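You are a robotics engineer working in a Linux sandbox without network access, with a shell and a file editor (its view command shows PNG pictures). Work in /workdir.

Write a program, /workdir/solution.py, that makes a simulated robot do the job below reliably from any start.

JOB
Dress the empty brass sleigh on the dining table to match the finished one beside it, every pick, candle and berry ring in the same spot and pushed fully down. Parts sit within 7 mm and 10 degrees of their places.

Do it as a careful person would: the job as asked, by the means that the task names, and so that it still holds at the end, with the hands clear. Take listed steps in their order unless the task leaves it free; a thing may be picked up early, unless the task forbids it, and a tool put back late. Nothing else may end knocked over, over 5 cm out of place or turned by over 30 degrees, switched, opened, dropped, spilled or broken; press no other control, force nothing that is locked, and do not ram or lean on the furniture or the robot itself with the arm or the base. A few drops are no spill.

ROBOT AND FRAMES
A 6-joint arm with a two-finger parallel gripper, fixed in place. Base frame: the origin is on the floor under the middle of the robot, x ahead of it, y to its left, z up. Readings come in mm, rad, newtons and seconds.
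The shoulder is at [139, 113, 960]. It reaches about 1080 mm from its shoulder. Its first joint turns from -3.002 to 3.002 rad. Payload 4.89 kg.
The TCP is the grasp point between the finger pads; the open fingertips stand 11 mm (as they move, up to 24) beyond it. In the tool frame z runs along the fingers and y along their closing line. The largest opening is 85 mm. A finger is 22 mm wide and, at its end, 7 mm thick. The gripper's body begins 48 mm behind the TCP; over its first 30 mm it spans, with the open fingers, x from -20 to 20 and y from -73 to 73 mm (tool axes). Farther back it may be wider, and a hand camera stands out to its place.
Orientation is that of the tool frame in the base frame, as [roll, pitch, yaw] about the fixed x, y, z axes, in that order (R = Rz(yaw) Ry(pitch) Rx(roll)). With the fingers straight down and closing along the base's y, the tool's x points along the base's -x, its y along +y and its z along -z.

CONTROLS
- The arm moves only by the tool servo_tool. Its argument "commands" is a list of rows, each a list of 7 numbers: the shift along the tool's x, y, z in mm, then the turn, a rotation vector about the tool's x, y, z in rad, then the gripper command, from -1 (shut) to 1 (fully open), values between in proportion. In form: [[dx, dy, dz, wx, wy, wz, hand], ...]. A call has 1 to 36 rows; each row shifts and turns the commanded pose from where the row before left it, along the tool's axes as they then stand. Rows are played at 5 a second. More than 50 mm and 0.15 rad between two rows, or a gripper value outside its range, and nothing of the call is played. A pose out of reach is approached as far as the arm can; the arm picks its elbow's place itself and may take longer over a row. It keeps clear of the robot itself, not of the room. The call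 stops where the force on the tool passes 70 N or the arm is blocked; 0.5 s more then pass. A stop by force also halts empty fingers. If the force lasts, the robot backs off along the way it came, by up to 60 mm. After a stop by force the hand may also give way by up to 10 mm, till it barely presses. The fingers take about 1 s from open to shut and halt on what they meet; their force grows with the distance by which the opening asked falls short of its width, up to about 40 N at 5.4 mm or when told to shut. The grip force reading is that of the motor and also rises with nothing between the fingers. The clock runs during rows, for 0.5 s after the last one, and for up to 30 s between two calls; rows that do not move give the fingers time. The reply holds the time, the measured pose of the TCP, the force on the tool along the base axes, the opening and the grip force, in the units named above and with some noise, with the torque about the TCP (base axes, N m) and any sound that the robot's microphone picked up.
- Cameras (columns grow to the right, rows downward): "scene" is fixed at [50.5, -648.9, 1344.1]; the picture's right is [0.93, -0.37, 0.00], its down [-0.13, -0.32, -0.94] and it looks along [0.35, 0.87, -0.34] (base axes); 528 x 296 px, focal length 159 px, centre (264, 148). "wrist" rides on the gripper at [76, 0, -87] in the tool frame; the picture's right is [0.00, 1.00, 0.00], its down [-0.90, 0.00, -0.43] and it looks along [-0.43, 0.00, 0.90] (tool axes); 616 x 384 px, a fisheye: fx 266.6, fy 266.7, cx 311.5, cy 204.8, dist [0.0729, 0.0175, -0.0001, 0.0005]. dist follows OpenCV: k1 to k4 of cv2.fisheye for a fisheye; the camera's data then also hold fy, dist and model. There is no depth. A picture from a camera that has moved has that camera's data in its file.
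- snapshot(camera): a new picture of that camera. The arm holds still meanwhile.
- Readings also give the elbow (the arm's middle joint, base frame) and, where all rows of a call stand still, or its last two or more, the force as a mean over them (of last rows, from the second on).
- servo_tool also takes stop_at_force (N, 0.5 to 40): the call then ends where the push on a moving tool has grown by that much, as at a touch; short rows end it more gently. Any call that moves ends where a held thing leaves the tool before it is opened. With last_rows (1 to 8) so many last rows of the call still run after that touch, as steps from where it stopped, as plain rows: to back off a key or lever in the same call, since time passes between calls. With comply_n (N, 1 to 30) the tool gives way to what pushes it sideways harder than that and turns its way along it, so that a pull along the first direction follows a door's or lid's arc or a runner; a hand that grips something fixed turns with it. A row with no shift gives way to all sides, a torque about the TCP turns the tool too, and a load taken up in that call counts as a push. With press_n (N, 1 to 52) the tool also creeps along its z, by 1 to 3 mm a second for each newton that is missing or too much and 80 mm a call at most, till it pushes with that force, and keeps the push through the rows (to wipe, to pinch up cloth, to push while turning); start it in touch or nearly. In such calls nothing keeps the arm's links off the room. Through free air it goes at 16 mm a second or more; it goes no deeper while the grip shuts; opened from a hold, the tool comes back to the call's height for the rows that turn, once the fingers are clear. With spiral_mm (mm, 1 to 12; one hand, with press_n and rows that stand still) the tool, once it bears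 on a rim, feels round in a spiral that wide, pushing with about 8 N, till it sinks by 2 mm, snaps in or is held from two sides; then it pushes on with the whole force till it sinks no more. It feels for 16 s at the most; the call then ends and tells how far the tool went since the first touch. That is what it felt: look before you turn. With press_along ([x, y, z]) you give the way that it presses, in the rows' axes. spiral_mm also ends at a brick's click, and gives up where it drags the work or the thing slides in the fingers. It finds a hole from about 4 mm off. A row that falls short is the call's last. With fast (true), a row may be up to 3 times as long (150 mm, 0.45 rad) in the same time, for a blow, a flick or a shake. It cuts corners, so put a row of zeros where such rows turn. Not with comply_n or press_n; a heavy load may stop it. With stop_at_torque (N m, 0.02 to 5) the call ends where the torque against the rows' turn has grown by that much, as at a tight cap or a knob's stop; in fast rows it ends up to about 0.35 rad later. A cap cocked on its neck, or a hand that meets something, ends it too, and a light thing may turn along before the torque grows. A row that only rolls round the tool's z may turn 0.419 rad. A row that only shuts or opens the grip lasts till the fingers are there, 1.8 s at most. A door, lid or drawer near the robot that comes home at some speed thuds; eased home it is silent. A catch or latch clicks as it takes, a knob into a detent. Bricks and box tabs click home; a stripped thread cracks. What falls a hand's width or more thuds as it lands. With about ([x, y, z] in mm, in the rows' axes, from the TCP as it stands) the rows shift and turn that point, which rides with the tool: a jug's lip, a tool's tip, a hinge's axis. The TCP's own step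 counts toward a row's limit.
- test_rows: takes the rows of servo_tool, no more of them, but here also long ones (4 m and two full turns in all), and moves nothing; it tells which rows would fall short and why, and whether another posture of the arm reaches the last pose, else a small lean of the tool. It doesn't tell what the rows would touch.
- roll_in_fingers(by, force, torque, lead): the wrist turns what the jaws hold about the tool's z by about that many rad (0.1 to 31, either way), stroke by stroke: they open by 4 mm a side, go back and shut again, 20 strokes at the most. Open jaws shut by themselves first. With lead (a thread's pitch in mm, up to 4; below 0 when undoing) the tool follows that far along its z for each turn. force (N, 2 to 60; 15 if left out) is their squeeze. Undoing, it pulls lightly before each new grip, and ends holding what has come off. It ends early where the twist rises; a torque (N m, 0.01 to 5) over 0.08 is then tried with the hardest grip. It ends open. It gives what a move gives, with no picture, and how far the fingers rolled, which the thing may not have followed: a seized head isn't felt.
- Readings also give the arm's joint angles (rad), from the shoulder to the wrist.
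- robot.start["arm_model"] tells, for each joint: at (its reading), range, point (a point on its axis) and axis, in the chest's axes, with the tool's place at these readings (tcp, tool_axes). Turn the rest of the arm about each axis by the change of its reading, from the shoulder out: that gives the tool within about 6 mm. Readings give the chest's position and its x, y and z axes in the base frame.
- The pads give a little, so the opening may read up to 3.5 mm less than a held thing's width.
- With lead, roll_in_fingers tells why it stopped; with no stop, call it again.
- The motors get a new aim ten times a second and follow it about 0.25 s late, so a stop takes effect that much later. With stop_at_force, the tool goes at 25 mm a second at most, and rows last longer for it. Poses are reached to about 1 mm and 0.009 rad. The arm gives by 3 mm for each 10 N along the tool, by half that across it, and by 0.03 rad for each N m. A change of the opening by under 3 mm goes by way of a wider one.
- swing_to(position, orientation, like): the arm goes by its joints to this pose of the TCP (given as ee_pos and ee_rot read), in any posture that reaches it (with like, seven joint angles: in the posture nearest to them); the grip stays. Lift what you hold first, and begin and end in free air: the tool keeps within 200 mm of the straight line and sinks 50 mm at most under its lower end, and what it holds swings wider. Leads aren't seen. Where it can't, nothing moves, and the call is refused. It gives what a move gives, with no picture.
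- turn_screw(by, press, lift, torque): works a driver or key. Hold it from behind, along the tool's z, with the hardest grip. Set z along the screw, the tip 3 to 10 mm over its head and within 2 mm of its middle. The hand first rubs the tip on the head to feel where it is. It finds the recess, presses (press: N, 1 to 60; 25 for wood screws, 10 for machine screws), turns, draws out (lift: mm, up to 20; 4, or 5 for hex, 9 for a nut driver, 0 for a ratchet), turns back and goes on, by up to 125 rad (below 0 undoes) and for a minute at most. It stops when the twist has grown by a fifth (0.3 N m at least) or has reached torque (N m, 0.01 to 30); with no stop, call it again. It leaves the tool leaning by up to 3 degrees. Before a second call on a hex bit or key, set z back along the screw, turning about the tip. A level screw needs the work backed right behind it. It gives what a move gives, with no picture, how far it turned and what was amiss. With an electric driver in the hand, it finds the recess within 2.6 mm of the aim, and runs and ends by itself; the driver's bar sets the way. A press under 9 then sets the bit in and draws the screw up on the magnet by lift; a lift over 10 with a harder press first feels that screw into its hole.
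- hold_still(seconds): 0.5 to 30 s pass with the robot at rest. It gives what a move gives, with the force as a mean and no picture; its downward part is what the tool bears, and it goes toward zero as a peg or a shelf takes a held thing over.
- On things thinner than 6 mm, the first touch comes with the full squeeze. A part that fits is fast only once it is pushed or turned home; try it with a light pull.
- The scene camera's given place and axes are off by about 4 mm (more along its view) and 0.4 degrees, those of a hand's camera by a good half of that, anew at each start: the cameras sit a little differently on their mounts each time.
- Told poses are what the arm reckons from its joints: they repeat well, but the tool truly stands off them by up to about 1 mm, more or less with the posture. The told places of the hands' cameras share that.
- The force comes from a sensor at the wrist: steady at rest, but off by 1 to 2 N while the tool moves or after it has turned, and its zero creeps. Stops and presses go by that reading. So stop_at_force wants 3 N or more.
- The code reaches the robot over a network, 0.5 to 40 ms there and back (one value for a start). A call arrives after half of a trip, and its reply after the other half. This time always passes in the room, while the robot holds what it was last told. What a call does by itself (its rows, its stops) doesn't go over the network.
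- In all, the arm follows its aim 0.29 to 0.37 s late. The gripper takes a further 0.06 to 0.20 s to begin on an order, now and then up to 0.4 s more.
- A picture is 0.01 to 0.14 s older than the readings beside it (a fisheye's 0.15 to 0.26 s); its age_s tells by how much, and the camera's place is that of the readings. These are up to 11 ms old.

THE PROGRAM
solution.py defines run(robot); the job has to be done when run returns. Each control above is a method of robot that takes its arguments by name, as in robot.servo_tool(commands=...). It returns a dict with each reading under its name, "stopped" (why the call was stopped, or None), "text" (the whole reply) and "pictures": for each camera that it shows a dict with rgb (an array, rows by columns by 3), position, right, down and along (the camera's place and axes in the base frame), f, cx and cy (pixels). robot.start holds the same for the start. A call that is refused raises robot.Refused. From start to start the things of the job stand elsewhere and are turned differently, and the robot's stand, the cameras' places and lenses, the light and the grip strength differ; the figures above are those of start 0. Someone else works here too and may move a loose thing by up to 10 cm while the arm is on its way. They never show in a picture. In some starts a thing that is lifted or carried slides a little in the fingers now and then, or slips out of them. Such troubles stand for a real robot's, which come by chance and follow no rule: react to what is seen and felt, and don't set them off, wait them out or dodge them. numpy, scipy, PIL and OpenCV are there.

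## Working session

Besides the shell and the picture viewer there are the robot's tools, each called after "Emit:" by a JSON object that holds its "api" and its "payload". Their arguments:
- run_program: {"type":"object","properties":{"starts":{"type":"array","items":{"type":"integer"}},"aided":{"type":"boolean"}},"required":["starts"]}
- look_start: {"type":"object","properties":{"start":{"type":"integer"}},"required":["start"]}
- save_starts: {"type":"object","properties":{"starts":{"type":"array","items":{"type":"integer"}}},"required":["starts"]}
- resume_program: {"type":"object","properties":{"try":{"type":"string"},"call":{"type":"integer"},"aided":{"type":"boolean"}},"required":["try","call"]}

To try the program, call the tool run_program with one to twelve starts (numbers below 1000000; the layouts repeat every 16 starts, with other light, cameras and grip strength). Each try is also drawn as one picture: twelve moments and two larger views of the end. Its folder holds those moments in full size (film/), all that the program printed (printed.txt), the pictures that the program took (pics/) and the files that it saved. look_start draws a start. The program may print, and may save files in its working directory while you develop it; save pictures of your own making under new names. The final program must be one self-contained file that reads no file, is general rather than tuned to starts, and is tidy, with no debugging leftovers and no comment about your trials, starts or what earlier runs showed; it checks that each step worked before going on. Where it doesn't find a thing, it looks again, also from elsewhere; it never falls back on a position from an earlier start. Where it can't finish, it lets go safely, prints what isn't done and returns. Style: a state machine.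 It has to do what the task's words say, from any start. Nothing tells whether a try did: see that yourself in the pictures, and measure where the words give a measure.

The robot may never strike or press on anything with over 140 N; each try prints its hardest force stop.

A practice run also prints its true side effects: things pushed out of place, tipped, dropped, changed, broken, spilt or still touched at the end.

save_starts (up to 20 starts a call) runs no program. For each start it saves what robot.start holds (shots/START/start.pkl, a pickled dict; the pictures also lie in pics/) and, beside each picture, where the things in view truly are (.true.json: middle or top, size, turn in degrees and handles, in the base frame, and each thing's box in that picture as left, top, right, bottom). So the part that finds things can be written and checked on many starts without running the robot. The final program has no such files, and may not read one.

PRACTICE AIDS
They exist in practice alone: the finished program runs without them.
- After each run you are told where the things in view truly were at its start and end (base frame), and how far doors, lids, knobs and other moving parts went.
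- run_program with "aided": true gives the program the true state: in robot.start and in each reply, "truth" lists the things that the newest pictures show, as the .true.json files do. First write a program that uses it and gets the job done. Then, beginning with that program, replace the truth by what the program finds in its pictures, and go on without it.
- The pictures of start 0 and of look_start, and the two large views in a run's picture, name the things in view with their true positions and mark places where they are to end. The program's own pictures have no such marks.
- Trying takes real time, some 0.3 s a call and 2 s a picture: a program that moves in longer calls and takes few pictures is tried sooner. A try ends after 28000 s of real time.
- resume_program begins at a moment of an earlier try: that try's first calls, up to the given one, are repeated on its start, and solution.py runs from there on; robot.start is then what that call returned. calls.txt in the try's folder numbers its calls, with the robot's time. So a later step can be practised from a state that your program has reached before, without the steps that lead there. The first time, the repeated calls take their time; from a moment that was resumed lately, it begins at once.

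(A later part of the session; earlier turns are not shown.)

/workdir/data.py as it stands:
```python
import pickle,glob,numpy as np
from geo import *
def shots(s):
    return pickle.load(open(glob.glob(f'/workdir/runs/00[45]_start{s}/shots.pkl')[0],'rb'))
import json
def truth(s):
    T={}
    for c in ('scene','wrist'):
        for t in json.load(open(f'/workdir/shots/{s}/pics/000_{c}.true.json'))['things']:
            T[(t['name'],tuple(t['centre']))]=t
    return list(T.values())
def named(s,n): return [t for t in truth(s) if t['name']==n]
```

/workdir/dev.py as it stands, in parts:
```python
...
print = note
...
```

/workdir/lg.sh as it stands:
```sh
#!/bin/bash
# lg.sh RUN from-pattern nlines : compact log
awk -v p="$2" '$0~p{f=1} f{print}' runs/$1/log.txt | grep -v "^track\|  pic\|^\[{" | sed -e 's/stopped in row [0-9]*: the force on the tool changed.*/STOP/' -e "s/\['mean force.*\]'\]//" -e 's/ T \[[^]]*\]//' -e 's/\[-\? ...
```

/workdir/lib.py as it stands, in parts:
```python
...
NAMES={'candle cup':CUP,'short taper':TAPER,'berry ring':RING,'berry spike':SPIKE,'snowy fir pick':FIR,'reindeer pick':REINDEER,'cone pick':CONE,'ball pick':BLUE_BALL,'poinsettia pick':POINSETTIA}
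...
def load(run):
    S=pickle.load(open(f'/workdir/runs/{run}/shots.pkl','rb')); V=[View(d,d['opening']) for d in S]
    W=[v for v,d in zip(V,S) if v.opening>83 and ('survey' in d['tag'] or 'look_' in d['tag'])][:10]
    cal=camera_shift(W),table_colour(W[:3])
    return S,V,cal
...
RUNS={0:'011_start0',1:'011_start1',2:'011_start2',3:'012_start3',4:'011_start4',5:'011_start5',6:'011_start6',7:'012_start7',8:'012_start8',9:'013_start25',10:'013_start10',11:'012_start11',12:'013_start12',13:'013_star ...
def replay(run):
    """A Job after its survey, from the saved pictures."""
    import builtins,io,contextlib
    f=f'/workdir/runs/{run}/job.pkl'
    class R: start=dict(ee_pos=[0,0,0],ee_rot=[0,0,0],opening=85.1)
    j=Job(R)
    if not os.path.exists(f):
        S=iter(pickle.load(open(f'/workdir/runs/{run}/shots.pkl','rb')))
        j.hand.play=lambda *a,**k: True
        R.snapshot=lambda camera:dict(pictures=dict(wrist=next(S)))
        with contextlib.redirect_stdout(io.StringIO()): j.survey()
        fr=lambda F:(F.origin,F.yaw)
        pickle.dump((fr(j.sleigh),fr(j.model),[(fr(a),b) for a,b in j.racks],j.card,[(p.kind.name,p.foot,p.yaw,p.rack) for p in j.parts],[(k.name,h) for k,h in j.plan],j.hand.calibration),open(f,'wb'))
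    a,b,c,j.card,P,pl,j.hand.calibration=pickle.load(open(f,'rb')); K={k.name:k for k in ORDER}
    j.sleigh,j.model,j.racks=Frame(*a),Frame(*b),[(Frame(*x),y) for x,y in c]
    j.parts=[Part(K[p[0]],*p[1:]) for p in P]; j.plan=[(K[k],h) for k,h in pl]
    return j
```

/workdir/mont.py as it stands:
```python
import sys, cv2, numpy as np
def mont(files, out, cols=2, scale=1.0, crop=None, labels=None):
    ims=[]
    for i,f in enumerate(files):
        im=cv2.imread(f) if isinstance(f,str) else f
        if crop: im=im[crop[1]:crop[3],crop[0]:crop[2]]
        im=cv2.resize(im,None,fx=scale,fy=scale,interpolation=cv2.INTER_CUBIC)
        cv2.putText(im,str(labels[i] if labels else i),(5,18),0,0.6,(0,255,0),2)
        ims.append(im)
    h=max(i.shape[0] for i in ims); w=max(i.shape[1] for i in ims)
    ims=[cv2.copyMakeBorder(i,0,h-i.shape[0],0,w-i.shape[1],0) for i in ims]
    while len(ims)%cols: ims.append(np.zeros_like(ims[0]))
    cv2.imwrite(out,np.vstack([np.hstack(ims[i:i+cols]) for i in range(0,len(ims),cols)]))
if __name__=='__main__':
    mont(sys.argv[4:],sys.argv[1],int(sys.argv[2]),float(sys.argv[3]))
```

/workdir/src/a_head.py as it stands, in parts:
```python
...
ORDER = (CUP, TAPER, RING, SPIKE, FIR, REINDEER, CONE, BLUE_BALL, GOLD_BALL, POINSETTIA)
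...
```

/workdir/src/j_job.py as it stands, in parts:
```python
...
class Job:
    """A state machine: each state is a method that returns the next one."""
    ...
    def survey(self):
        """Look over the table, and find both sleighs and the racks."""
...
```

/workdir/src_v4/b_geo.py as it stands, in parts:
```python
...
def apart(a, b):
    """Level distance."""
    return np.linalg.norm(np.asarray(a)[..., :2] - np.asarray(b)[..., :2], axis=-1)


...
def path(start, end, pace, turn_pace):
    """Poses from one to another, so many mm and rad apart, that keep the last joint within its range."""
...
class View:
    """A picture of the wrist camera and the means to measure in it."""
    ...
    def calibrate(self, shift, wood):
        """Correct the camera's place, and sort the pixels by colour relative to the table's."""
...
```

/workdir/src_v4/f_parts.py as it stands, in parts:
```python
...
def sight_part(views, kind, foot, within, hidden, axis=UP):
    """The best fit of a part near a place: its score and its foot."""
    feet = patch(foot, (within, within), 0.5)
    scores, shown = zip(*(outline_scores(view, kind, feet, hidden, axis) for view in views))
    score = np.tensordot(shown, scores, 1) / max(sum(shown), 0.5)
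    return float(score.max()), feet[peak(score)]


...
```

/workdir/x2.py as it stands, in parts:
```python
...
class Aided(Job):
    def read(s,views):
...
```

Emit:
{"api": "run_program", "payload": {"starts": [0,3,5], "aided": true}}

```text
start 0: the program ran to its end; ended at 859 s after 531 calls; force stops 0; side effects: none; picture: runs/020_start0/film.png
truly, at the start (base frame, mm): brass sleigh middle [942.0, -311.0, 822.0], turned -90.0 degrees; poinsettia pick middle [746.0, 76.0, 797.0], turned -82.0 degrees; poinsettia pick middle [757.0, -4.0, 797.0], turned -82.0 degrees; berry spike middle [817.0, 120.0, 835.0], turned -82.0 degrees; berry spike middle [836.0, -29.0, 835.0], turned -82.0 degrees; snowy fir pick middle [891.0, 129.0, 842.0], turned -82.0 degrees; short taper middle [826.0, 46.0, 819.0], turned -82.0 degrees; short taper middle [900.0, 56.0, 819.0], turned -82.0 degrees; snowy fir pick middle [911.0, -19.0, 842.0], turned -82.0 degrees; candle cup middle [795.0, -110.0, 790.0], turned -98.0 degrees; candle cup middle [785.0, -176.0, 790.0], turned -98.0 degrees; cone pick middle [775.0, -242.0, 804.0], turned -98.0 degrees; ball pick middle [765.0, -309.0, 800.0], turned -98.0 degrees; ball pick middle [755.0, -375.0, 800.0], turned -98.0 degrees; reindeer pick middle [745.0, -443.0, 813.0], turned -98.0 degrees; berry ring middle [780.0, -516.0, 765.0], turned 164.0 degrees
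truly, at the end (base frame, mm): brass sleigh middle [942.0, -311.0, 822.0], turned -90.0 degrees; poinsettia pick middle [913.0, -188.0, 830.0], turned -89.0 degrees; poinsettia pick middle [914.0, -332.0, 830.0], turned -88.0 degrees; berry spike middle [1010.0, -368.0, 828.0], turned 17.0 degrees; snowy fir pick middle [891.0, 129.0, 842.0], turned -82.0 degrees; short taper middle [818.0, -481.0, 769.0], turned 30.0 degrees; short taper middle [969.0, -380.0, 881.0], turned -102.0 degrees; snowy fir pick middle [911.0, -19.0, 842.0], turned -82.0 degrees; candle cup middle [969.0, -236.0, 822.0], turned -115.0 degrees; candle cup middle [970.0, -380.0, 822.0], turned -139.0 degrees; cone pick middle [913.0, -285.0, 836.0], turned -98.0 degrees; ball pick middle [913.0, -236.0, 832.0], turned -39.0 degrees; ball pick middle [809.0, -172.0, 797.0], turned -96.0 degrees; reindeer pick middle [914.0, -429.0, 845.0], turned -90.0 degrees; berry ring middle [780.0, -516.0, 765.0], turned 164.0 degrees; berry ring middle [969.0, -381.0, 852.0], turned -59.0 degrees
done [('taper', 10), ('berry ring', 10), ('berry spike', 8), ('berry spike', 9), ('fir', 6), ('fir', 11), ('gold ball', 1)] drop:taper sear retr:taper retr:taper retr:taper retr:taper retr:taper lay_ sear retr:taper retr:taper retr:taper retr:taper retr:taper retr:taper retr:taper drop:spike sear retr:spike retr:spike retr:spike retr:spike drop: ball sear retr: ball retr: ball retr: ball retr: ball retr: ball retr: ball retr: ball sear retr:taper retr:taper retr:taper retr:taper retr: ball retr: ball retr: ball retr: ball misses 1 t 859.0

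start 3: the program ran to its end; ended at 922 s after 582 calls; force stops 0; side effects: none; picture: runs/020_start3/film.png
truly, at the start (base frame, mm): brass sleigh middle [886.0, -292.0, 822.0], turned -85.0 degrees; poinsettia pick middle [731.0, 110.0, 797.0], turned -96.0 degrees; poinsettia pick middle [722.0, 30.0, 797.0], turned -96.0 degrees; berry spike middle [810.0, 136.0, 835.0], turned -96.0 degrees; berry spike middle [794.0, -13.0, 835.0], turned -96.0 degrees; snowy fir pick middle [884.0, 128.0, 842.0], turned -96.0 degrees; short taper middle [801.0, 62.0, 819.0], turned -96.0 degrees; short taper middle [876.0, 54.0, 819.0], turned -96.0 degrees; snowy fir pick middle [869.0, -21.0, 842.0], turned -96.0 degrees; candle cup middle [734.0, -92.0, 790.0], turned -91.0 degrees; candle cup middle [733.0, -159.0, 790.0], turned -91.0 degrees; cone pick middle [732.0, -226.0, 804.0], turned -91.0 degrees; ball pick middle [730.0, -293.0, 800.0], turned -91.0 degrees; ball pick middle [729.0, -360.0, 800.0], turned -91.0 degrees; reindeer pick middle [728.0, -429.0, 813.0], turned -91.0 degrees; berry ring middle [756.0, -593.0, 765.0], turned 17.0 degrees
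truly, at the end (base frame, mm): brass sleigh middle [886.0, -292.0, 822.0], turned -85.0 degrees; poinsettia pick middle [860.0, -316.0, 830.0], turned -84.0 degrees; poinsettia pick middle [722.0, 30.0, 797.0], turned -88.0 degrees; berry spike middle [914.0, -263.0, 868.0], turned -130.0 degrees; berry spike middle [916.0, -311.0, 868.0], turned -123.0 degrees; snowy fir pick middle [1060.0, -328.0, 782.0], turned 53.0 degrees; short taper middle [920.0, -359.0, 881.0], turned -142.0 degrees; short taper middle [876.0, 54.0, 819.0], turned -96.0 degrees; snowy fir pick middle [924.0, -408.0, 875.0], turned -166.0 degrees; candle cup middle [854.0, -218.0, 835.0], turned -28.0 degrees; candle cup middle [920.0, -359.0, 822.0], turned -131.0 degrees; cone pick middle [855.0, -268.0, 836.0], turned -129.0 degrees; ball pick middle [772.0, -246.0, 782.0], turned 30.0 degrees; ball pick middle [865.0, -364.0, 832.0], turned -94.0 degrees; reindeer pick middle [796.0, -353.0, 773.0], turned -168.0 degrees; berry ring middle [919.0, -359.0, 852.0], turned 51.0 degrees
done [('candle cup', 10), ('taper', 10), ('berry ring', 10), ('fir', 11), ('reindeer', 0), ('blue ball', 4), ('poinsettia', 5)] drop:e cup sear retr:e cup retr:e cup retr:e cup retr:e cup retr:e cup retr:e cup retr:e cup drop:fir sear retr:fir retr:fir retr:fir retr:fir retr:fir retr:fir retr:fir drop:ndeer sear retr:ndeer retr:ndeer retr:ndeer retr:ndeer retr:ndeer retr:ndeer retr:ndeer stra stra stra prob stra stra stra stra stra stra sear retr: ball retr: ball retr: ball retr: ball retr: ball retr: ball retr: ball drop:ettia sear sear sear sear misses 1 t 921.6

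start 5: the program ran to its end; ended at 889 s after 585 calls; force stops 0; side effects: none; picture: runs/020_start5/film.png
truly, at the start (base frame, mm): brass sleigh middle [855.0, -216.0, 822.0], turned -102.0 degrees; poinsettia pick middle [735.0, 191.0, 797.0], turned -95.0 degrees; poinsettia pick middle [729.0, 111.0, 797.0], turned -95.0 degrees; berry spike middle [814.0, 219.0, 835.0], turned -95.0 degrees; berry spike middle [801.0, 70.0, 835.0], turned -95.0 degrees; snowy fir pick middle [889.0, 213.0, 842.0], turned -95.0 degrees; short taper middle [807.0, 145.0, 819.0], turned -95.0 degrees; short taper middle [882.0, 139.0, 819.0], turned -95.0 degrees; snowy fir pick middle [877.0, 63.0, 842.0], turned -95.0 degrees; candle cup middle [712.0, -78.0, 790.0], turned -89.0 degrees; candle cup middle [714.0, -145.0, 790.0], turned -89.0 degrees; cone pick middle [715.0, -212.0, 804.0], turned -89.0 degrees; ball pick middle [717.0, -279.0, 800.0], turned -89.0 degrees; ball pick middle [718.0, -346.0, 800.0], turned -89.0 degrees; reindeer pick middle [720.0, -415.0, 813.0], turned -89.0 degrees; berry ring middle [737.0, -492.0, 765.0], turned 57.0 degrees
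truly, at the end (base frame, mm): brass sleigh middle [855.0, -216.0, 822.0], turned -102.0 degrees; poinsettia pick middle [853.0, -89.0, 830.0], turned -101.0 degrees; poinsettia pick middle [824.0, -231.0, 830.0], turned -102.0 degrees; berry spike middle [921.0, 62.0, 769.0], turned 146.0 degrees; berry spike middle [880.0, -244.0, 868.0], turned -138.0 degrees; snowy fir pick middle [822.0, -23.0, 782.0], turned 161.0 degrees; short taper middle [868.0, -289.0, 881.0], turned -160.0 degrees; short taper middle [898.0, -148.0, 881.0], turned -118.0 degrees; snowy fir pick middle [857.0, -338.0, 874.0], turned -180.0 degrees; candle cup middle [898.0, -148.0, 822.0], turned -110.0 degrees; candle cup middle [869.0, -289.0, 822.0], turned -103.0 degrees; cone pick middle [714.0, -212.0, 805.0], turned 91.0 degrees; ball pick middle [843.0, -137.0, 832.0], turned -85.0 degrees; ball pick middle [813.0, -278.0, 832.0], turned -152.0 degrees; reindeer pick middle [804.0, -325.0, 845.0], turned -102.0 degrees; berry ring middle [897.0, -148.0, 852.0], turned 8.0 degrees
done [('berry spike', 9), ('fir', 11), ('cone', 3)] drop: ring sear drop:spike sear retr:spike retr:spike retr:spike retr:spike retr:spike retr:spike retr:spike drop:fir sear retr:fir retr:fir retr:fir retr:fir retr:fir retr:fir retr:fir drop:cone sear sear sear sear sear retr:spike retr:spike retr:spike retr:spike retr:fir retr:fir retr:fir retr:fir sear sear misses 0 t 888.7
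```

```bash
cd /workdir && for r in 020_start0 020_start3 020_start5; do echo == $r; grep "^INJECT\|^fit_fallen\|^TRUE\|^grasps\|^resting\|^Trouble" runs/$r/log.txt | awk '!seen[$0]++' | cut -c1-200; done
```

```text
== 020_start0
INJECT taper [826.9, 45.7, 961.2] 2 23
fit_fallen find_fallen taper 0.37 head [787.34, 40.41, 797.7] axis [-0.99, -0.14, 0.01]
fit_fallen find_fallen taper 0.07 head [738.08, 24.63, 837.68] axis [-0.04, -0.25, 0.97]
fit_fallen find_fallen taper 0.38 head [785.79, 40.32, 798.04] axis [-0.99, -0.15, 0.02]
TRUE [('short taper', [782.0, 41.0, 797.0], 90)] fit [780.86, 39.55, 798.14] 88.78
grasps retrieve 5 [(90, np.False_), (90, np.False_), (105, np.False_), (75, np.False_), (75, np.False_)] [794.12, 41.62, 817.86] [-0.02, -0.0, -1.0] [0.15, -0.99, 0.0] [-8, 0, 20]
resting_pose resting_pose [810.15, -469.53, 795.68] [0.09, -0.15, -0.98] axis [0.49, -0.85, 0.17]
Trouble: there is no clear way within reach.
grasps retrieve 5 [(90, np.False_), (90, np.False_), (75, np.False_), (105, np.False_), (75, np.False_)] [794.12, 41.62, 817.86] [-0.02, -0.0, -1.0] [-0.15, 0.99, 0.0] [8, 0, 20]
grasps retrieve 6 [(90, np.False_), (90, np.False_), (105, np.False_), (105, np.False_), (75, np.False_), (75, np.False_)] [794.12, 41.62, 817.86] [-0.02, -0.0, -1.0] [0.15, -0.99, 0.0] [-8, 0, 20]
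resting_pose resting_pose [809.31, -468.83, 796.67] [0.09, -0.15, -0.98] axis [0.49, -0.85, 0.17]
fit_fallen find_fallen taper 0.71 head [813.51, -477.46, 769.08] axis [0.51, -0.86, -0.0]
fit_fallen find_fallen taper 0.7 head [814.06, -478.7, 769.1] axis [0.5, -0.86, 0.0]
fit_fallen find_fallen taper 0.51 head [815.19, -479.77, 769.35] axis [0.5, -0.86, 0.01]
TRUE [('short taper', [818.0, -481.0, 769.0], 90)] fit [816.06, -481.77, 769.07] 90.1
grasps retrieve 4 [(90, False), (105, False), (105, False), (120, False)] [809.46, -470.61, 789.1] [-0.0, 0.0, -1.0] [0.86, 0.51, 0.0] [-8, 0, 20]
grasps retrieve 4 [(105, False), (90, False), (105, False), (120, False)] [811.02, -473.26, 787.44] [0.13, -0.22, -0.97] [0.86, 0.51, 0.0] [0, 0, 19]
resting_pose resting_pose [766.81, -562.41, 794.59] [0.21, -0.37, -0.91] axis [0.49, -0.85, 0.17]
grasps retrieve 4 [(105, False), (90, False), (120, False), (105, False)] [811.02, -473.26, 787.44] [0.13, -0.22, -0.97] [0.86, 0.51, 0.0] [0, 0, 19]
grasps retrieve 4 [(105, False), (105, False), (120, False), (90, False)] [828.06, -502.07, 790.42] [0.13, -0.22, -0.97] [0.86, 0.51, 0.0] [8, 0, 20]
resting_pose resting_pose [828.02, -500.5, 803.39] [0.21, -0.37, -0.91] axis [0.49, -0.85, 0.17]
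INJECT berry spike [947.5, -282.8, 1036.0] 13 18
fit_fallen find_fallen taper 0.7 head [813.99, -478.66, 769.12] axis [0.51, -0.86, -0.0]
fit_fallen find_fallen taper 0.69 head [813.8, -478.73, 769.08] axis [0.51, -0.86, -0.0]
fit_fallen find_fallen taper 0.51 head [814.71, -479.02, 769.08] axis [0.51, -0.86, -0.0]
fit_fallen find_fallen berry spike 0.07 head [987.42, -372.42, 853.87] axis [-0.61, -0.09, 0.79]
fit_fallen find_fallen berry spike 0.46 head [1021.64, -370.38, 801.65] axis [0.42, -0.05, -0.91]
TRUE [('berry spike', [1010.0, -368.0, 828.0], 156)] fit [1009.88, -368.98, 827.02] 154.97
grasps retrieve 0 []
Trouble: there is no room to take the berry spike.
INJECT gold ball [792.7, -377.8, 939.1] 4 14
fit_fallen find_fallen taper 0.71 head [814.54, -479.34, 769.03] axis [0.5, -0.87, -0.0]
fit_fallen find_fallen taper 0.7 head [813.85, -478.33, 769.14] axis [0.51, -0.86, -0.0]
fit_fallen find_fallen taper 0.57 head [814.12, -478.19, 769.22] axis [0.51, -0.86, -0.0]
fit_fallen find_fallen berry spike 0.14 head [811.05, -186.85, 802.85] axis [0.14, -0.13, -0.98]
fit_fallen find_fallen berry spike 0.11 head [1021.35, -385.33, 816.86] axis [-0.54, 0.72, 0.42]
fit_fallen find_fallen berry spike 0.08 head [1018.62, -377.29, 821.95] axis [0.62, -0.57, -0.54]
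fit_fallen find_fallen gold ball 0.66 head [806.28, -188.52, 806.89] axis [-0.16, -0.93, 0.32]
fit_fallen find_fallen gold ball 0.33 head [1010.69, -378.18, 821.0] axis [0.22, -0.01, -0.98]
fit_fallen find_fallen gold ball 0.26 head [1007.45, -377.51, 822.67] axis [0.1, 0.07, -0.99]
TRUE [('ball pick', [809.0, -172.0, 797.0], 71)] fit [808.81, -173.58, 801.75] 71.28
grasps retrieve 14 [(75, np.False_), (75, np.False_), (60, np.False_), (90, np.False_), (60, np.False_), (90, np.False_)] [806.36, -188.01, 814.87] [-0.01, -0.06, -1.0] [-0.99, 0.17, 0.0] [0, 0, 8]
resting_pose resting_pose [764.85, -577.04, 785.7] [0.09, 0.0, -1.0] axis [-0.98, 0.0, 0.17]
grasps retrieve 14 [(75, np.False_), (75, np.False_), (45, np.False_), (60, np.False_), (90, np.False_), (90, np.False_)] [806.84, -185.21, 813.91] [-0.01, -0.06, -1.0] [0.99, -0.17, 0.0] [0, 0, 8]
resting_pose resting_pose [760.25, -569.59, 785.18] [-0.0, -0.09, -1.0] axis [0.0, 0.98, 0.17]
grasps retrieve 14 [(75, np.False_), (90, np.False_), (60, np.False_), (60, np.False_), (45, np.False_), (45, np.False_)] [806.36, -188.01, 814.87] [-0.01, -0.06, -1.0] [-0.99, 0.17, 0.0] [0, 0, 8]
grasps retrieve 14 [(60, np.False_), (75, np.False_), (75, np.False_), (45, np.False_), (90, np.False_), (35, np.False_)] [805.82, -191.22, 820.61] [0.03, 0.19, -0.98] [0.99, -0.17, 0.0] [0, 0, 14]
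resting_pose resting_pose [777.7, -629.79, 790.88] [0.3, -0.17, -0.94] axis [-0.85, 0.49, 0.17]
grasps retrieve 14 [(75, np.False_), (60, np.False_), (45, np.False_), (60, np.False_), (90, np.False_), (75, np.False_)] [806.43, -187.63, 820.86] [-0.01, -0.06, -1.0] [0.99, -0.17, 0.0] [0, 0, 14]
resting_pose resting_pose [765.79, -571.57, 791.67] [0.08, -0.04, -1.0] axis [-0.85, 0.49, 0.17]
grasps retrieve 14 [(75, np.False_), (90, np.False_), (60, np.False_), (60, np.False_), (45, np.False_), (75, np.False_)] [806.36, -188.01, 814.87] [-0.01, -0.06, -1.0] [-0.99, 0.17, 0.0] [0, 0, 8]
grasps retrieve 14 [(75, np.False_), (60, np.False_), (75, np.False_), (35, np.False_), (90, np.False_), (60, np.False_)] [806.9, -184.82, 819.89] [-0.01, -0.06, -1.0] [-0.99, 0.17, 0.0] [0, 0, 14]
resting_pose resting_pose [767.28, -577.04, 791.15] [0.09, 0.0, -1.0] axis [-0.98, 0.0, 0.17]
fit_fallen find_fallen taper 0.71 head [814.31, -478.82, 769.02] axis [0.51, -0.86, 0.0]
fit_fallen find_fallen taper 0.7 head [813.8, -478.46, 769.13] axis [0.51, -0.86, -0.0]
fit_fallen find_fallen taper 0.57 head [814.0, -478.06, 769.18] axis [0.5, -0.86, 0.0]
fit_fallen find_fallen berry spike 0.15 head [808.47, -189.66, 802.6] axis [0.3, -0.07, -0.95]
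fit_fallen find_fallen berry spike 0.34 head [1013.56, -357.59, 802.36] axis [0.31, 0.15, -0.94]
fit_fallen find_fallen berry spike 0.09 head [1002.06, -363.0, 836.52] axis [0.6, -0.58, -0.55]
fit_fallen find_fallen gold ball 0.67 head [806.36, -188.57, 808.12] axis [-0.16, -0.92, 0.35]
TRUE [('short taper', [818.0, -481.0, 769.0], 90)] fit [816.85, -483.13, 769.02] 89.98
grasps retrieve 6 [(105, False), (120, False), (105, False), (135, False), (90, False), (120, False)] [811.82, -474.58, 787.37] [0.13, -0.22, -0.97] [-0.86, -0.51, 0.0] [0, 0, 19]
resting_pose resting_pose [820.25, -470.14, 794.59] [-0.0, -0.42, -0.91] axis [-0.0, -0.98, 0.17]
grasps retrieve 6 [(105, False), (120, False), (105, False), (135, False), (120, False), (90, False)] [811.82, -474.58, 787.37] [0.13, -0.22, -0.97] [0.86, 0.51, 0.0] [0, 0, 19]
resting_pose resting_pose [781.81, -592.41, 794.59] [0.21, -0.37, -0.91] axis [0.49, -0.85, 0.17]
grasps retrieve 6 [(90, False), (105, False), (120, False), (105, False), (120, False), (135, False)] [810.25, -471.92, 789.02] [0.0, -0.0, -1.0] [0.86, 0.51, 0.0] [-8, 0, 20]
resting_pose resting_pose [780.15, -589.53, 795.68] [0.09, -0.15, -0.98] axis [0.49, -0.85, 0.17]
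grasps retrieve 6 [(105, False), (120, False), (105, False), (120, False), (135, False), (90, False)] [811.82, -474.58, 787.37] [0.13, -0.22, -0.97] [-0.86, -0.51, 0.0] [0, 0, 19]
TRUE [('ball pick', [809.0, -172.0, 797.0], 71)] fit [808.94, -173.79, 802.58] 69.75
grasps retrieve 14 [(60, np.False_), (60, np.False_), (75, np.False_), (90, np.False_), (45, np.False_), (75, np.False_)] [806.13, -189.91, 816.0] [0.03, 0.17, -0.99] [-0.99, 0.17, -0.0] [0, 0, 8]
resting_pose resting_pose [784.03, -596.26, 785.24] [0.17, -0.3, -0.94] axis [-0.49, 0.85, 0.17]
grasps retrieve 14 [(75, np.False_), (90, np.False_), (45, np.False_), (60, np.False_), (75, np.False_), (90, np.False_)] [806.49, -187.85, 816.08] [-0.02, -0.09, -1.0] [-0.99, 0.17, 0.0] [0, 0, 8]
grasps retrieve 14 [(75, np.False_), (90, np.False_), (60, np.False_), (60, np.False_), (45, np.False_), (35, np.False_)] [806.97, -185.08, 815.05] [-0.02, -0.09, -1.0] [-0.99, 0.17, 0.0] [0, 0, 8]
resting_pose resting_pose [767.8, -577.04, 785.18] [0.09, 0.0, -1.0] axis [-0.98, 0.0, 0.17]
grasps retrieve 14 [(75, np.False_), (60, np.False_), (75, np.False_), (90, np.False_), (45, np.False_), (60, np.False_)] [806.58, -187.31, 822.06] [-0.02, -0.09, -1.0] [-0.99, 0.17, 0.0] [0, 0, 14]
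resting_pose resting_pose [764.33, -577.04, 791.67] [0.09, 0.0, -1.0] axis [-0.98, 0.0, 0.17]
== 020_start3
INJECT candle cup [884.2, -199.2, 944.3] 10 14
fit_fallen find_fallen candle cup 0.33 head [848.17, -231.19, 834.64] axis [-0.44, -0.9, -0.04]
TRUE [('candle cup', [854.0, -218.0, 835.0], 90)] fit [853.61, -219.95, 835.1] 92.13
grasps retrieve 15 [(90, np.False_), (90, np.False_), (105, np.False_), (75, np.False_), (105, np.False_), (75, np.False_)] [848.28, -230.96, 854.66] [0.02, 0.03, -1.0] [0.9, -0.44, 0.0] [-8, 0, 20]
resting_pose resting_pose [748.56, -503.62, 794.9] [-0.09, -0.15, -0.98] axis [-0.49, -0.85, 0.17]
Trouble: there is no clear way within reach.
grasps retrieve 15 [(105, np.False_), (90, np.False_), (90, np.False_), (75, np.False_), (105, np.False_), (120, np.False_)] [846.71, -234.2, 855.92] [-0.1, -0.2, -0.97] [-0.9, 0.44, 0.0] [-8, 0, 20]
resting_pose resting_pose [772.78, -503.53, 796.89] [0.37, -0.21, -0.91] axis [0.85, -0.49, 0.17]
grasps retrieve 15 [(75, np.False_), (90, np.False_), (90, np.False_), (105, np.False_), (75, np.False_), (105, np.False_)] [848.93, -229.61, 856.11] [0.13, 0.27, -0.96] [0.9, -0.44, 0.0] [-8, 0, 20]
resting_pose resting_pose [764.45, -502.09, 796.0] [0.04, 0.08, -1.0] axis [-0.49, -0.85, 0.17]
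grasps retrieve 15 [(90, np.False_), (90, np.False_), (120, np.False_), (60, np.False_), (105, np.False_), (75, np.False_)] [848.28, -230.96, 854.66] [0.02, 0.03, -1.0] [0.9, -0.44, 0.0] [-8, 0, 20]
grasps retrieve 15 [(90, np.False_), (105, np.False_), (90, np.False_), (105, np.False_), (75, np.False_), (120, np.False_)] [851.33, -224.66, 854.92] [0.02, 0.03, -1.0] [0.9, -0.44, 0.0] [-8, 0, 20]
resting_pose resting_pose [763.99, -498.45, 793.69] [0.15, -0.09, -0.98] axis [0.85, -0.49, 0.17]
grasps retrieve 15 [(90, np.False_), (105, np.False_), (90, np.False_), (75, np.False_), (135, np.False_), (60, np.False_)] [851.33, -224.66, 854.92] [0.02, 0.03, -1.0] [0.9, -0.44, 0.0] [-8, 0, 20]
grasps retrieve 15 [(90, np.False_), (75, np.False_), (90, np.False_), (105, np.False_), (45, np.False_), (75, np.False_)] [851.33, -224.66, 854.92] [0.02, 0.03, -1.0] [0.9, -0.44, 0.0] [-8, 0, 20]
INJECT fir [903.2, -167.0, 1019.2] 13 16
fit_fallen find_fallen candle cup 0.34 head [848.4, -231.09, 834.52] axis [-0.45, -0.89, -0.03]
fit_fallen find_fallen candle cup -0.0 head [981.85, -28.93, 774.56] axis [-0.2, -0.98, 0.09]
fit_fallen find_fallen fir 0.19 head [1056.23, -315.52, 782.92] axis [-0.67, 0.73, 0.15]
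fit_fallen find_fallen fir 0.01 head [939.1, -409.36, 872.02] axis [-0.5, 0.16, 0.85]
fit_fallen find_fallen fir 0.0 head [895.89, -349.57, 878.46] axis [-0.69, 0.3, 0.66]
TRUE [('snowy fir pick', [1060.0, -328.0, 782.0], 96)] fit [1066.95, -327.16, 780.55] 81.46
grasps retrieve 0 []
Trouble: there is no room to take the fir.
INJECT reindeer [756.1, -424.0, 923.3] 2 8
fit_fallen find_fallen candle cup 0.33 head [848.63, -231.54, 834.21] axis [-0.42, -0.91, -0.0]
fit_fallen find_fallen candle cup 0.13 head [798.29, -352.18, 776.57] axis [0.34, -0.89, 0.31]
fit_fallen find_fallen candle cup 0.08 head [1010.31, 165.38, 799.78] axis [-0.21, -0.97, 0.15]
fit_fallen find_fallen fir 0.19 head [1057.91, -319.17, 781.51] axis [-0.63, 0.77, 0.09]
fit_fallen find_fallen fir 0.01 head [961.3, -420.07, 830.51] axis [0.63, -0.1, -0.77]
fit_fallen find_fallen fir 0.05 head [1038.95, -321.07, 788.28] axis [-0.8, 0.53, 0.27]
fit_fallen find_fallen reindeer 0.13 head [797.3, -348.69, 772.95] axis [0.21, -0.24, -0.95]
fit_fallen find_fallen reindeer 0.19 head [911.51, -328.15, 840.18] axis [-0.18, 0.97, 0.19]
fit_fallen find_fallen reindeer 0.16 head [919.65, -334.6, 827.9] axis [-0.63, -0.41, 0.66]
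TRUE [] fit [918.71, -366.75, 832.57] 79.04
grasps retrieve 7 [(60, np.False_), (35, np.False_), (35, np.False_), (75, np.False_), (45, np.False_), (45, np.False_)] [911.7, -329.17, 861.69] [0.06, -0.32, -0.95] [0.98, 0.18, -0.0] [8, 0, 20]
resting_pose resting_pose [747.15, -557.08, 807.16] [0.17, -0.3, -0.94] axis [-0.49, 0.85, 0.17]
grasps retrieve 7 [(60, np.False_), (35, np.False_), (35, np.False_), (45, np.False_), (75, np.False_), (45, np.False_)] [911.7, -329.17, 861.69] [0.06, -0.32, -0.95] [0.98, 0.18, -0.0] [8, 0, 20]
grasps retrieve 7 [(60, np.False_), (35, np.False_), (35, np.False_), (75, np.False_), (45, np.False_), (45, np.False_)] [910.37, -322.05, 858.14] [0.06, -0.32, -0.95] [0.98, 0.18, -0.0] [0, 0, 19]
resting_pose resting_pose [743.56, -550.86, 803.48] [0.17, -0.3, -0.94] axis [-0.49, 0.85, 0.17]
grasps retrieve 7 [(35, np.False_), (60, np.False_), (35, np.False_), (75, np.False_), (45, np.False_), (45, np.False_)] [909.09, -315.16, 853.84] [0.13, -0.68, -0.72] [-0.98, -0.18, 0.0] [0, 0, 19]
resting_pose resting_pose [765.9, -507.94, 799.06] [-0.0, -0.71, -0.71] axis [0.0, 0.98, 0.17]
grasps retrieve 7 [(60, np.False_), (35, np.False_), (35, np.False_), (45, np.False_), (45, np.False_), (75, np.False_)] [910.37, -322.05, 858.14] [0.06, -0.32, -0.95] [0.98, 0.18, -0.0] [0, 0, 19]
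fit_fallen find_fallen candle cup 0.33 head [848.2, -231.17, 835.29] axis [-0.39, -0.92, -0.1]
fit_fallen find_fallen candle cup 0.22 head [800.21, -371.4, 776.24] axis [0.67, -0.69, 0.27]
fit_fallen find_fallen candle cup 0.01 head [986.36, -18.2, 775.11] axis [-0.76, 0.64, 0.15]
fit_fallen find_fallen fir 0.18 head [1054.21, -314.79, 783.88] axis [-0.66, 0.73, 0.18]
fit_fallen find_fallen fir 0.02 head [946.76, -402.64, 870.36] axis [-0.43, 0.46, 0.78]
fit_fallen find_fallen fir -0.0 head [892.42, -328.01, 879.4] axis [-0.69, -0.27, 0.68]
fit_fallen find_fallen reindeer 0.12 head [797.96, -357.3, 777.08] axis [0.22, -0.58, -0.78]
fit_fallen find_fallen reindeer 0.17 head [911.49, -327.8, 840.82] axis [-0.17, 0.96, 0.2]
fit_fallen find_fallen reindeer 0.13 head [924.24, -333.26, 824.77] axis [-0.42, -0.75, 0.51]
fit_fallen find_fallen blue ball 0.64 head [786.86, -252.68, 780.32] axis [0.88, -0.41, -0.21]
fit_fallen find_fallen blue ball 0.51 head [789.29, -253.1, 781.02] axis [0.88, -0.44, -0.2]
fit_fallen find_fallen blue ball 0.14 head [927.37, 223.12, 887.1] axis [0.9, 0.02, -0.44]
TRUE [('ball pick', [772.0, -246.0, 782.0], 105)] fit [772.7, -246.05, 783.72] 102.25
grasps retrieve 6 [(120, np.False_), (135, np.False_), (135, np.False_), (105, np.False_), (90, np.False_), (90, np.False_)] [781.62, -250.22, 798.42] [0.28, -0.13, -0.95] [0.42, 0.91, 0.0] [0, 0, 19]
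resting_pose resting_pose [749.65, -587.39, 792.28] [0.32, -0.56, -0.77] axis [0.49, -0.85, 0.17]
grasps retrieve 6 [(120, np.False_), (135, np.False_), (135, np.False_), (105, np.False_), (90, np.False_), (90, np.False_)] [785.59, -252.08, 802.45] [0.28, -0.13, -0.95] [0.42, 0.91, 0.0] [8, 0, 20]
resting_pose resting_pose [750.9, -559.58, 797.67] [-0.0, -0.64, -0.77] axis [-0.0, -0.98, 0.17]
grasps retrieve 6 [(120, np.False_), (135, np.False_), (135, np.False_), (90, np.False_), (105, np.False_), (90, np.False_)] [781.62, -250.22, 798.42] [0.28, -0.13, -0.95] [0.42, 0.91, 0.0] [0, 0, 19]
INJECT poinsettia [720.8, 29.8, 890.2] 0 19
fit_fallen find_fallen candle cup 0.35 head [847.92, -231.22, 835.16] axis [-0.41, -0.91, -0.08]
fit_fallen find_fallen candle cup 0.19 head [798.82, -363.25, 776.52] axis [0.25, -0.92, 0.31]
fit_fallen find_fallen candle cup 0.13 head [896.92, -307.71, 897.23] axis [-0.19, -0.96, -0.23]
fit_fallen find_fallen fir 0.01 head [902.64, -335.91, 860.41] axis [-0.53, -0.15, 0.84]
fit_fallen find_fallen fir 0.19 head [1053.15, -313.68, 783.19] axis [-0.65, 0.74, 0.16]
fit_fallen find_fallen fir 0.01 head [965.57, -420.54, 822.72] axis [0.59, -0.25, -0.77]
fit_fallen find_fallen reindeer 0.17 head [910.02, -327.23, 844.09] axis [-0.16, 0.98, 0.14]
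fit_fallen find_fallen reindeer 0.13 head [797.73, -358.43, 773.25] axis [0.22, -0.26, -0.94]
fit_fallen find_fallen reindeer 0.18 head [902.97, -381.01, 839.83] axis [-0.21, -0.98, 0.07]
fit_fallen find_fallen blue ball 0.63 head [787.36, -252.69, 779.74] axis [0.88, -0.41, -0.22]
fit_fallen find_fallen blue ball 0.51 head [788.73, -250.8, 781.55] axis [0.87, -0.46, -0.19]
fit_fallen find_fallen candle cup 0.35 head [847.49, -231.06, 834.38] axis [-0.43, -0.9, -0.02]
fit_fallen find_fallen candle cup 0.11 head [800.46, -369.96, 776.95] axis [0.7, -0.62, 0.36]
fit_fallen find_fallen candle cup 0.01 head [976.75, -6.55, 773.88] axis [0.52, -0.85, 0.03]
fit_fallen find_fallen fir 0.18 head [1053.94, -314.78, 783.23] axis [-0.68, 0.72, 0.16]
fit_fallen find_fallen fir 0.01 head [885.29, -322.7, 852.11] axis [-0.86, 0.24, 0.44]
fit_fallen find_fallen fir 0.07 head [1051.12, -345.31, 786.03] axis [-0.71, -0.66, 0.25]
fit_fallen find_fallen reindeer 0.13 head [798.62, -357.78, 773.15] axis [0.21, -0.27, -0.94]
fit_fallen find_fallen reindeer 0.15 head [911.1, -332.67, 838.85] axis [-0.16, -0.99, -0.02]
fit_fallen find_fallen reindeer 0.16 head [847.72, -283.88, 839.05] axis [-0.18, 0.98, 0.05]
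fit_fallen find_fallen blue ball 0.64 head [787.22, -252.37, 780.24] axis [0.89, -0.41, -0.21]
fit_fallen find_fallen blue ball 0.42 head [788.13, -252.62, 779.23] axis [0.96, -0.08, 0.28]
== 020_start5
INJECT berry ring [738.4, -493.0, 846.9] 0 20
INJECT berry spike [859.5, -48.6, 1083.9] 14 24
fit_fallen find_fallen berry spike 0.2 head [902.58, 40.68, 771.61] axis [-0.57, -0.82, 0.07]
fit_fallen find_fallen berry spike 0.08 head [873.04, 46.16, 818.94] axis [-0.65, -0.68, 0.33]
TRUE [('berry spike', [921.0, 62.0, 769.0], 90)] fit [918.43, 63.67, 769.52] 85.73
grasps retrieve 0 []
Trouble: there is no room to take the berry spike.
INJECT fir [889.9, 183.8, 1018.0] 4 17
fit_fallen find_fallen berry spike 0.26 head [903.65, 40.78, 768.7] axis [-0.55, -0.84, 0.0]
fit_fallen find_fallen berry spike 0.07 head [867.74, 49.33, 829.25] axis [-0.66, -0.64, 0.39]
fit_fallen find_fallen fir 0.45 head [816.17, -35.21, 781.64] axis [-0.38, -0.92, -0.09]
fit_fallen find_fallen fir 0.51 head [816.13, -35.21, 782.01] axis [-0.4, -0.91, -0.08]
fit_fallen find_fallen fir 0.34 head [818.7, -32.58, 782.28] axis [-0.46, -0.89, -0.08]
TRUE [('snowy fir pick', [822.0, -23.0, 782.0], 96)] fit [822.5, -20.59, 783.28] 94.56
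Trouble: there is no room to take the fir.
INJECT cone [715.0, -213.9, 906.2] 1 8
fit_fallen find_fallen berry spike 0.21 head [900.73, 42.17, 774.87] axis [-0.6, -0.79, 0.12]
fit_fallen find_fallen berry spike 0.08 head [880.06, 47.95, 809.2] axis [-0.66, -0.64, 0.4]
fit_fallen find_fallen fir 0.45 head [815.24, -36.08, 782.11] axis [-0.37, -0.92, -0.09]
fit_fallen find_fallen fir 0.51 head [816.12, -33.93, 782.09] axis [-0.44, -0.89, 0.1]
fit_fallen find_fallen fir 0.35 head [816.97, -34.44, 784.53] axis [-0.46, -0.89, -0.07]
Trouble: there is no clear way within reach.
fit_fallen find_fallen berry spike 0.25 head [903.18, 41.33, 772.09] axis [-0.59, -0.81, 0.09]
fit_fallen find_fallen berry spike 0.12 head [893.34, 44.32, 784.46] axis [-0.63, -0.74, 0.22]
fit_fallen find_fallen berry spike 0.19 head [901.46, 44.8, 774.35] axis [-0.4, -0.91, -0.14]
fit_fallen find_fallen fir 0.44 head [815.72, -35.03, 782.36] axis [-0.36, -0.93, -0.11]
fit_fallen find_fallen fir 0.5 head [816.18, -34.43, 782.25] axis [-0.44, -0.89, 0.1]
fit_fallen find_fallen fir 0.34 head [816.44, -34.62, 782.26] axis [-0.44, -0.9, 0.04]
TRUE [('berry spike', [921.0, 62.0, 769.0], 90)] fit [919.59, 63.89, 769.68] 85.05
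grasps retrieve 1 [(90, False)] [883.67, 14.53, 795.03] [-0.05, -0.07, -1.0] [-0.81, 0.59, 0.0] [-8, 0, 20]
resting_pose resting_pose [719.91, -538.19, 805.75] [-0.09, -0.15, -0.98] axis [-0.49, -0.85, 0.17]
TRUE [('snowy fir pick', [822.0, -23.0, 782.0], 96)] fit [823.28, -20.18, 780.66] 84.3
```

```bash
cd /workdir && ./lg.sh 020_start3 "^INJECT poins" 16 150; ./lg.sh 020_start5 "^INJECT cone" 14 150; grep -B7 -m3 "no clear way" runs/020_start5/log.txt | sed -e 's/ T \[[^]]*\]//' | cut -c1-150;  grep -B5 -m1 "no clear way" runs/020_start3/log.txt | sed -e 's/ T \[[^]]*\]//' | cut -c1-150
```

```text
INJECT poinsettia [720.8, 29.8, 890.2] 0 19
  # 485 _drop t 765.1 [720.9, 29.7, 950.1] [0.524, -2.276] F [0.0, -0.4, -0.3] w 53.1 0.1  
  # 486 grip<_drop t 767.2 [720.9, 29.7, 950.2] [0.524, -2.276] F [-0.2, 0.0, -0.4] w 0.0 20.9  
STATE carry poinsettia 2 tries 0 tilt 30 lean [-0.7, 0.0, 0.0] held [33.92, -0.03, 58.7]
  # 487 travel<carry t 768.0 [720.9, 29.8, 959.6] [0.524, -2.276] F [-0.4, 0.3, -0.5] w 0.0 20.6  
  # 488 travel<carry t 770.9 [858.6, -315.7, 960.3] [0.525, -2.088] F [0.0, 0.1, -0.7] w 0.0 20.9  
  # 489 travel<carry t 773.9 [859.7, -315.6, 914.7] [0.525, -2.088] F [-0.1, 0.1, 0.2] w 0.0 20.5  
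STATE dropped poinsettia 2 tries 0
The poinsettia has slipped out.
  # 490 grip<let_go t 776.2 [859.9, -315.4, 914.9] [0.522, -2.089] F [-0.3, 0.2, 0.2] w 50.8 0.1  
  # 491 let_go<dropped t 777.8 [860.0, -315.3, 944.2] [0.522, -2.089] F [0.2, -0.1, 0.0] w 50.8 0.0  
STATE verify poinsettia 2 tries 0
sight_part verify poinsettia 0.0 [850.64, -312.74, 798.0] off 9.34
STATE search poinsettia 2 tries 0
  # 493 travel<rise t 778.9 [860.1, -315.9, 999.6] [0.52, -2.091] F [0.2, 0.2, -0.7] w 50.8 0.0  
  # 494 travel<rise t 781.6 [639.5, -315.0, 999.5] [0.269, 3.138] F [-0.6, -1.3, 2.2] w 50.8 0.2  
INJECT cone [715.0, -213.9, 906.2] 1 8
  # 410 _drop t 637.3 [714.9, -213.9, 966.0] [0.526, 3.079] F [0.4, 0.2, -0.3] w 43.2 0.0  
  # 411 grip<_drop t 639.4 [715.0, -214.0, 966.1] [0.525, 3.081] F [0.6, 0.4, -0.1] w 0.0 20.8  
STATE carry cone 3 tries 0 tilt 30 lean [-0.7, 0.0, 0.0] held [31.28, -0.41, 53.76]
  # 412 travel<carry t 640.4 [715.2, -214.1, 908.1] [0.525, 3.081] F [0.4, 0.2, 0.4] w 0.0 21.3  
  # 413 travel<carry t 642.0 [832.9, -183.6, 908.7] [0.523, 2.941] F [0.4, 0.2, 0.5] w 0.0 20.9  
  # 414 travel<carry t 643.2 [833.8, -184.3, 908.4] [0.523, 2.941] F [0.0, 0.2, 0.3] w 0.0 20.8  
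STATE dropped cone 3 tries 0
The cone has slipped out.
  # 415 grip<let_go t 645.0 [833.8, -184.2, 908.4] [0.523, 2.941] F [0.0, 0.1, 0.1] w 41.6 0.0  
  # 416 let_go<dropped t 646.7 [833.0, -183.5, 938.0] [0.523, 2.941] F [0.4, 0.5, 0.0] w 41.6 0.1  
STATE verify cone 3 tries 0
sight_part verify cone 0.0 [822.79, -192.38, 798.0] off 12.81
STATE search cone 3 tries 0
find_rings add_rings []
fit_fallen find_fallen berry spike 0.21 head [900.73, 42.17, 774.87] axis [-0.6, -0.79, 0.12]
fit_fallen find_fallen berry spike 0.08 head [880.06, 47.95, 809.2] axis [-0.66, -0.64, 0.4]
fit_fallen find_fallen fir 0.45 head [815.24, -36.08, 782.11] axis [-0.37, -0.92, -0.09]
fit_fallen find_fallen fir 0.51 head [816.12, -33.93, 782.09] axis [-0.44, -0.89, 0.1]
fit_fallen find_fallen fir 0.35 head [816.97, -34.44, 784.53] axis [-0.46, -0.89, -0.07]
STATE search cone 3 tries 0
Trouble: there is no clear way within reach.
STATE search cone 3 tries 0
Trouble: there is no clear way within reach.
STATE search cone 3 tries 0
Trouble: there is no clear way within reach.
fit_fallen find_fallen candle cup 0.33 head [848.17, -231.19, 834.64] axis [-0.44, -0.9, -0.04]
STATE retrieve candle cup 10 tries 0
TRUE [('candle cup', [854.0, -218.0, 835.0], 90)] fit [853.61, -219.95, 835.1] 92.13
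grasps retrieve 15 [(90, np.False_), (90, np.False_), (105, np.False_), (75, np.False_), (105, np.False_), (75, np.False_)] [848.28, -230.96, 854.66] 
resting_pose resting_pose [748.56, -503.62, 794.9] [-0.09, -0.15, -0.98] axis [-0.49, -0.85, 0.17]
Trouble: there is no clear way within reach.
```

```bash
cd /workdir && python3 - <<'E'
s=open('lib.py').read(); i=s.index('def replay')
s=s[:i]+'''def replay(run):
    """A Job after its survey, from the saved pictures."""
    import copyreg
    K={k.name:k for k in ORDER}; globals()['kind_named']=kind_named; copyreg.pickle(Kind,lambda k:(kind_named,(k.name,)))
    f=f'/workdir/runs/{run}/job2.pkl'
    class R: start=dict(ee_pos=[0,0,0],ee_rot=[0,0,0],opening=85.1)
    j=Job(R); KEYS='sleigh model racks card parts stock plan'.split()
    if not os.path.exists(f):
        S=iter(pickle.load(open(f'/workdir/runs/{run}/shots.pkl','rb')))
        j.hand.play=lambda *a,**k: True
        R.snapshot=lambda camera:dict(pictures=dict(wrist=next(S)))
        j.survey()
        pickle.dump(({k:getattr(j,k) for k in KEYS},j.hand.calibration),open(f,'wb'))
    d,j.hand.calibration=pickle.load(open(f,'rb')); j.__dict__.update(d)
    return j
def kind_named(n): return {k.name:k for k in ORDER}[n]
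def searches(run):
    """The job, its survey's views, and the views of each search with the truth."""
    j=replay(run); S=pickle.load(open(f'/workdir/runs/{run}/shots.pkl','rb')); mk=lambda d:View(d,d['opening']).calibrate(*j.hand.calibration)
    j.before=[mk(d) for d in S[:15]]; I=[i for i,d in enumerate(S) if 'search' in d['tag']]
    for n in range(0,len(I),15):
        T={(t['name'],*t['centre']):t for i in I[n:n+15] for t in S[i]['truth'] or []}
        yield j,[mk(S[i]) for i in I[n:n+15]],list(T.values())
'''
open('lib.py','w').write(s)
E
cat > t38.py <<'E'
from lib import *
from collections import defaultdict
A=defaultdict(list);B=defaultdict(list)
for run in ['020_start0','020_start3','020_start5']:
    for n,(j,V,T) in enumerate(searches(run)):
        if n>3: break
        for W in ([V,j.before] if n==0 else [V]):
          for p in j.stock:
            if p.rack is None: continue
            there=W is j.before or any(apart(t['centre'],p.foot)<6 and t.get('tilt',0)<8 and NAMES.get(t['name']) for t in T)
            (A if there else B)[p.kind.name].append(round(sight_part(W[:2]+W[8:12],p.kind,p.foot,4,p.hidden)[0],2))
for k in A: print(k,'there',min(A[k]),np.median(A[k]),'gone',sorted(B[k])[-3:])
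E
python3 t38.py
```

```text
poinsettia there 0.47 0.52 gone []
berry spike there 0.47 0.575 gone [0.01, 0.01, 0.01]
taper there 0.77 0.83 gone [0.0, 0.0, 0.0]
fir there 0.52 0.63 gone [0.0, -0.0, -0.0]
cone there 0.66 0.69 gone [0.01]
blue ball there 0.79 0.86 gone [0.0]
gold ball there 0.61 0.645 gone []
reindeer there 0.46 0.47 gone [0.01, 0.01, 0.01]
candle cup there 0.66 0.705 gone [0.01, 0.01, 0.01]
```

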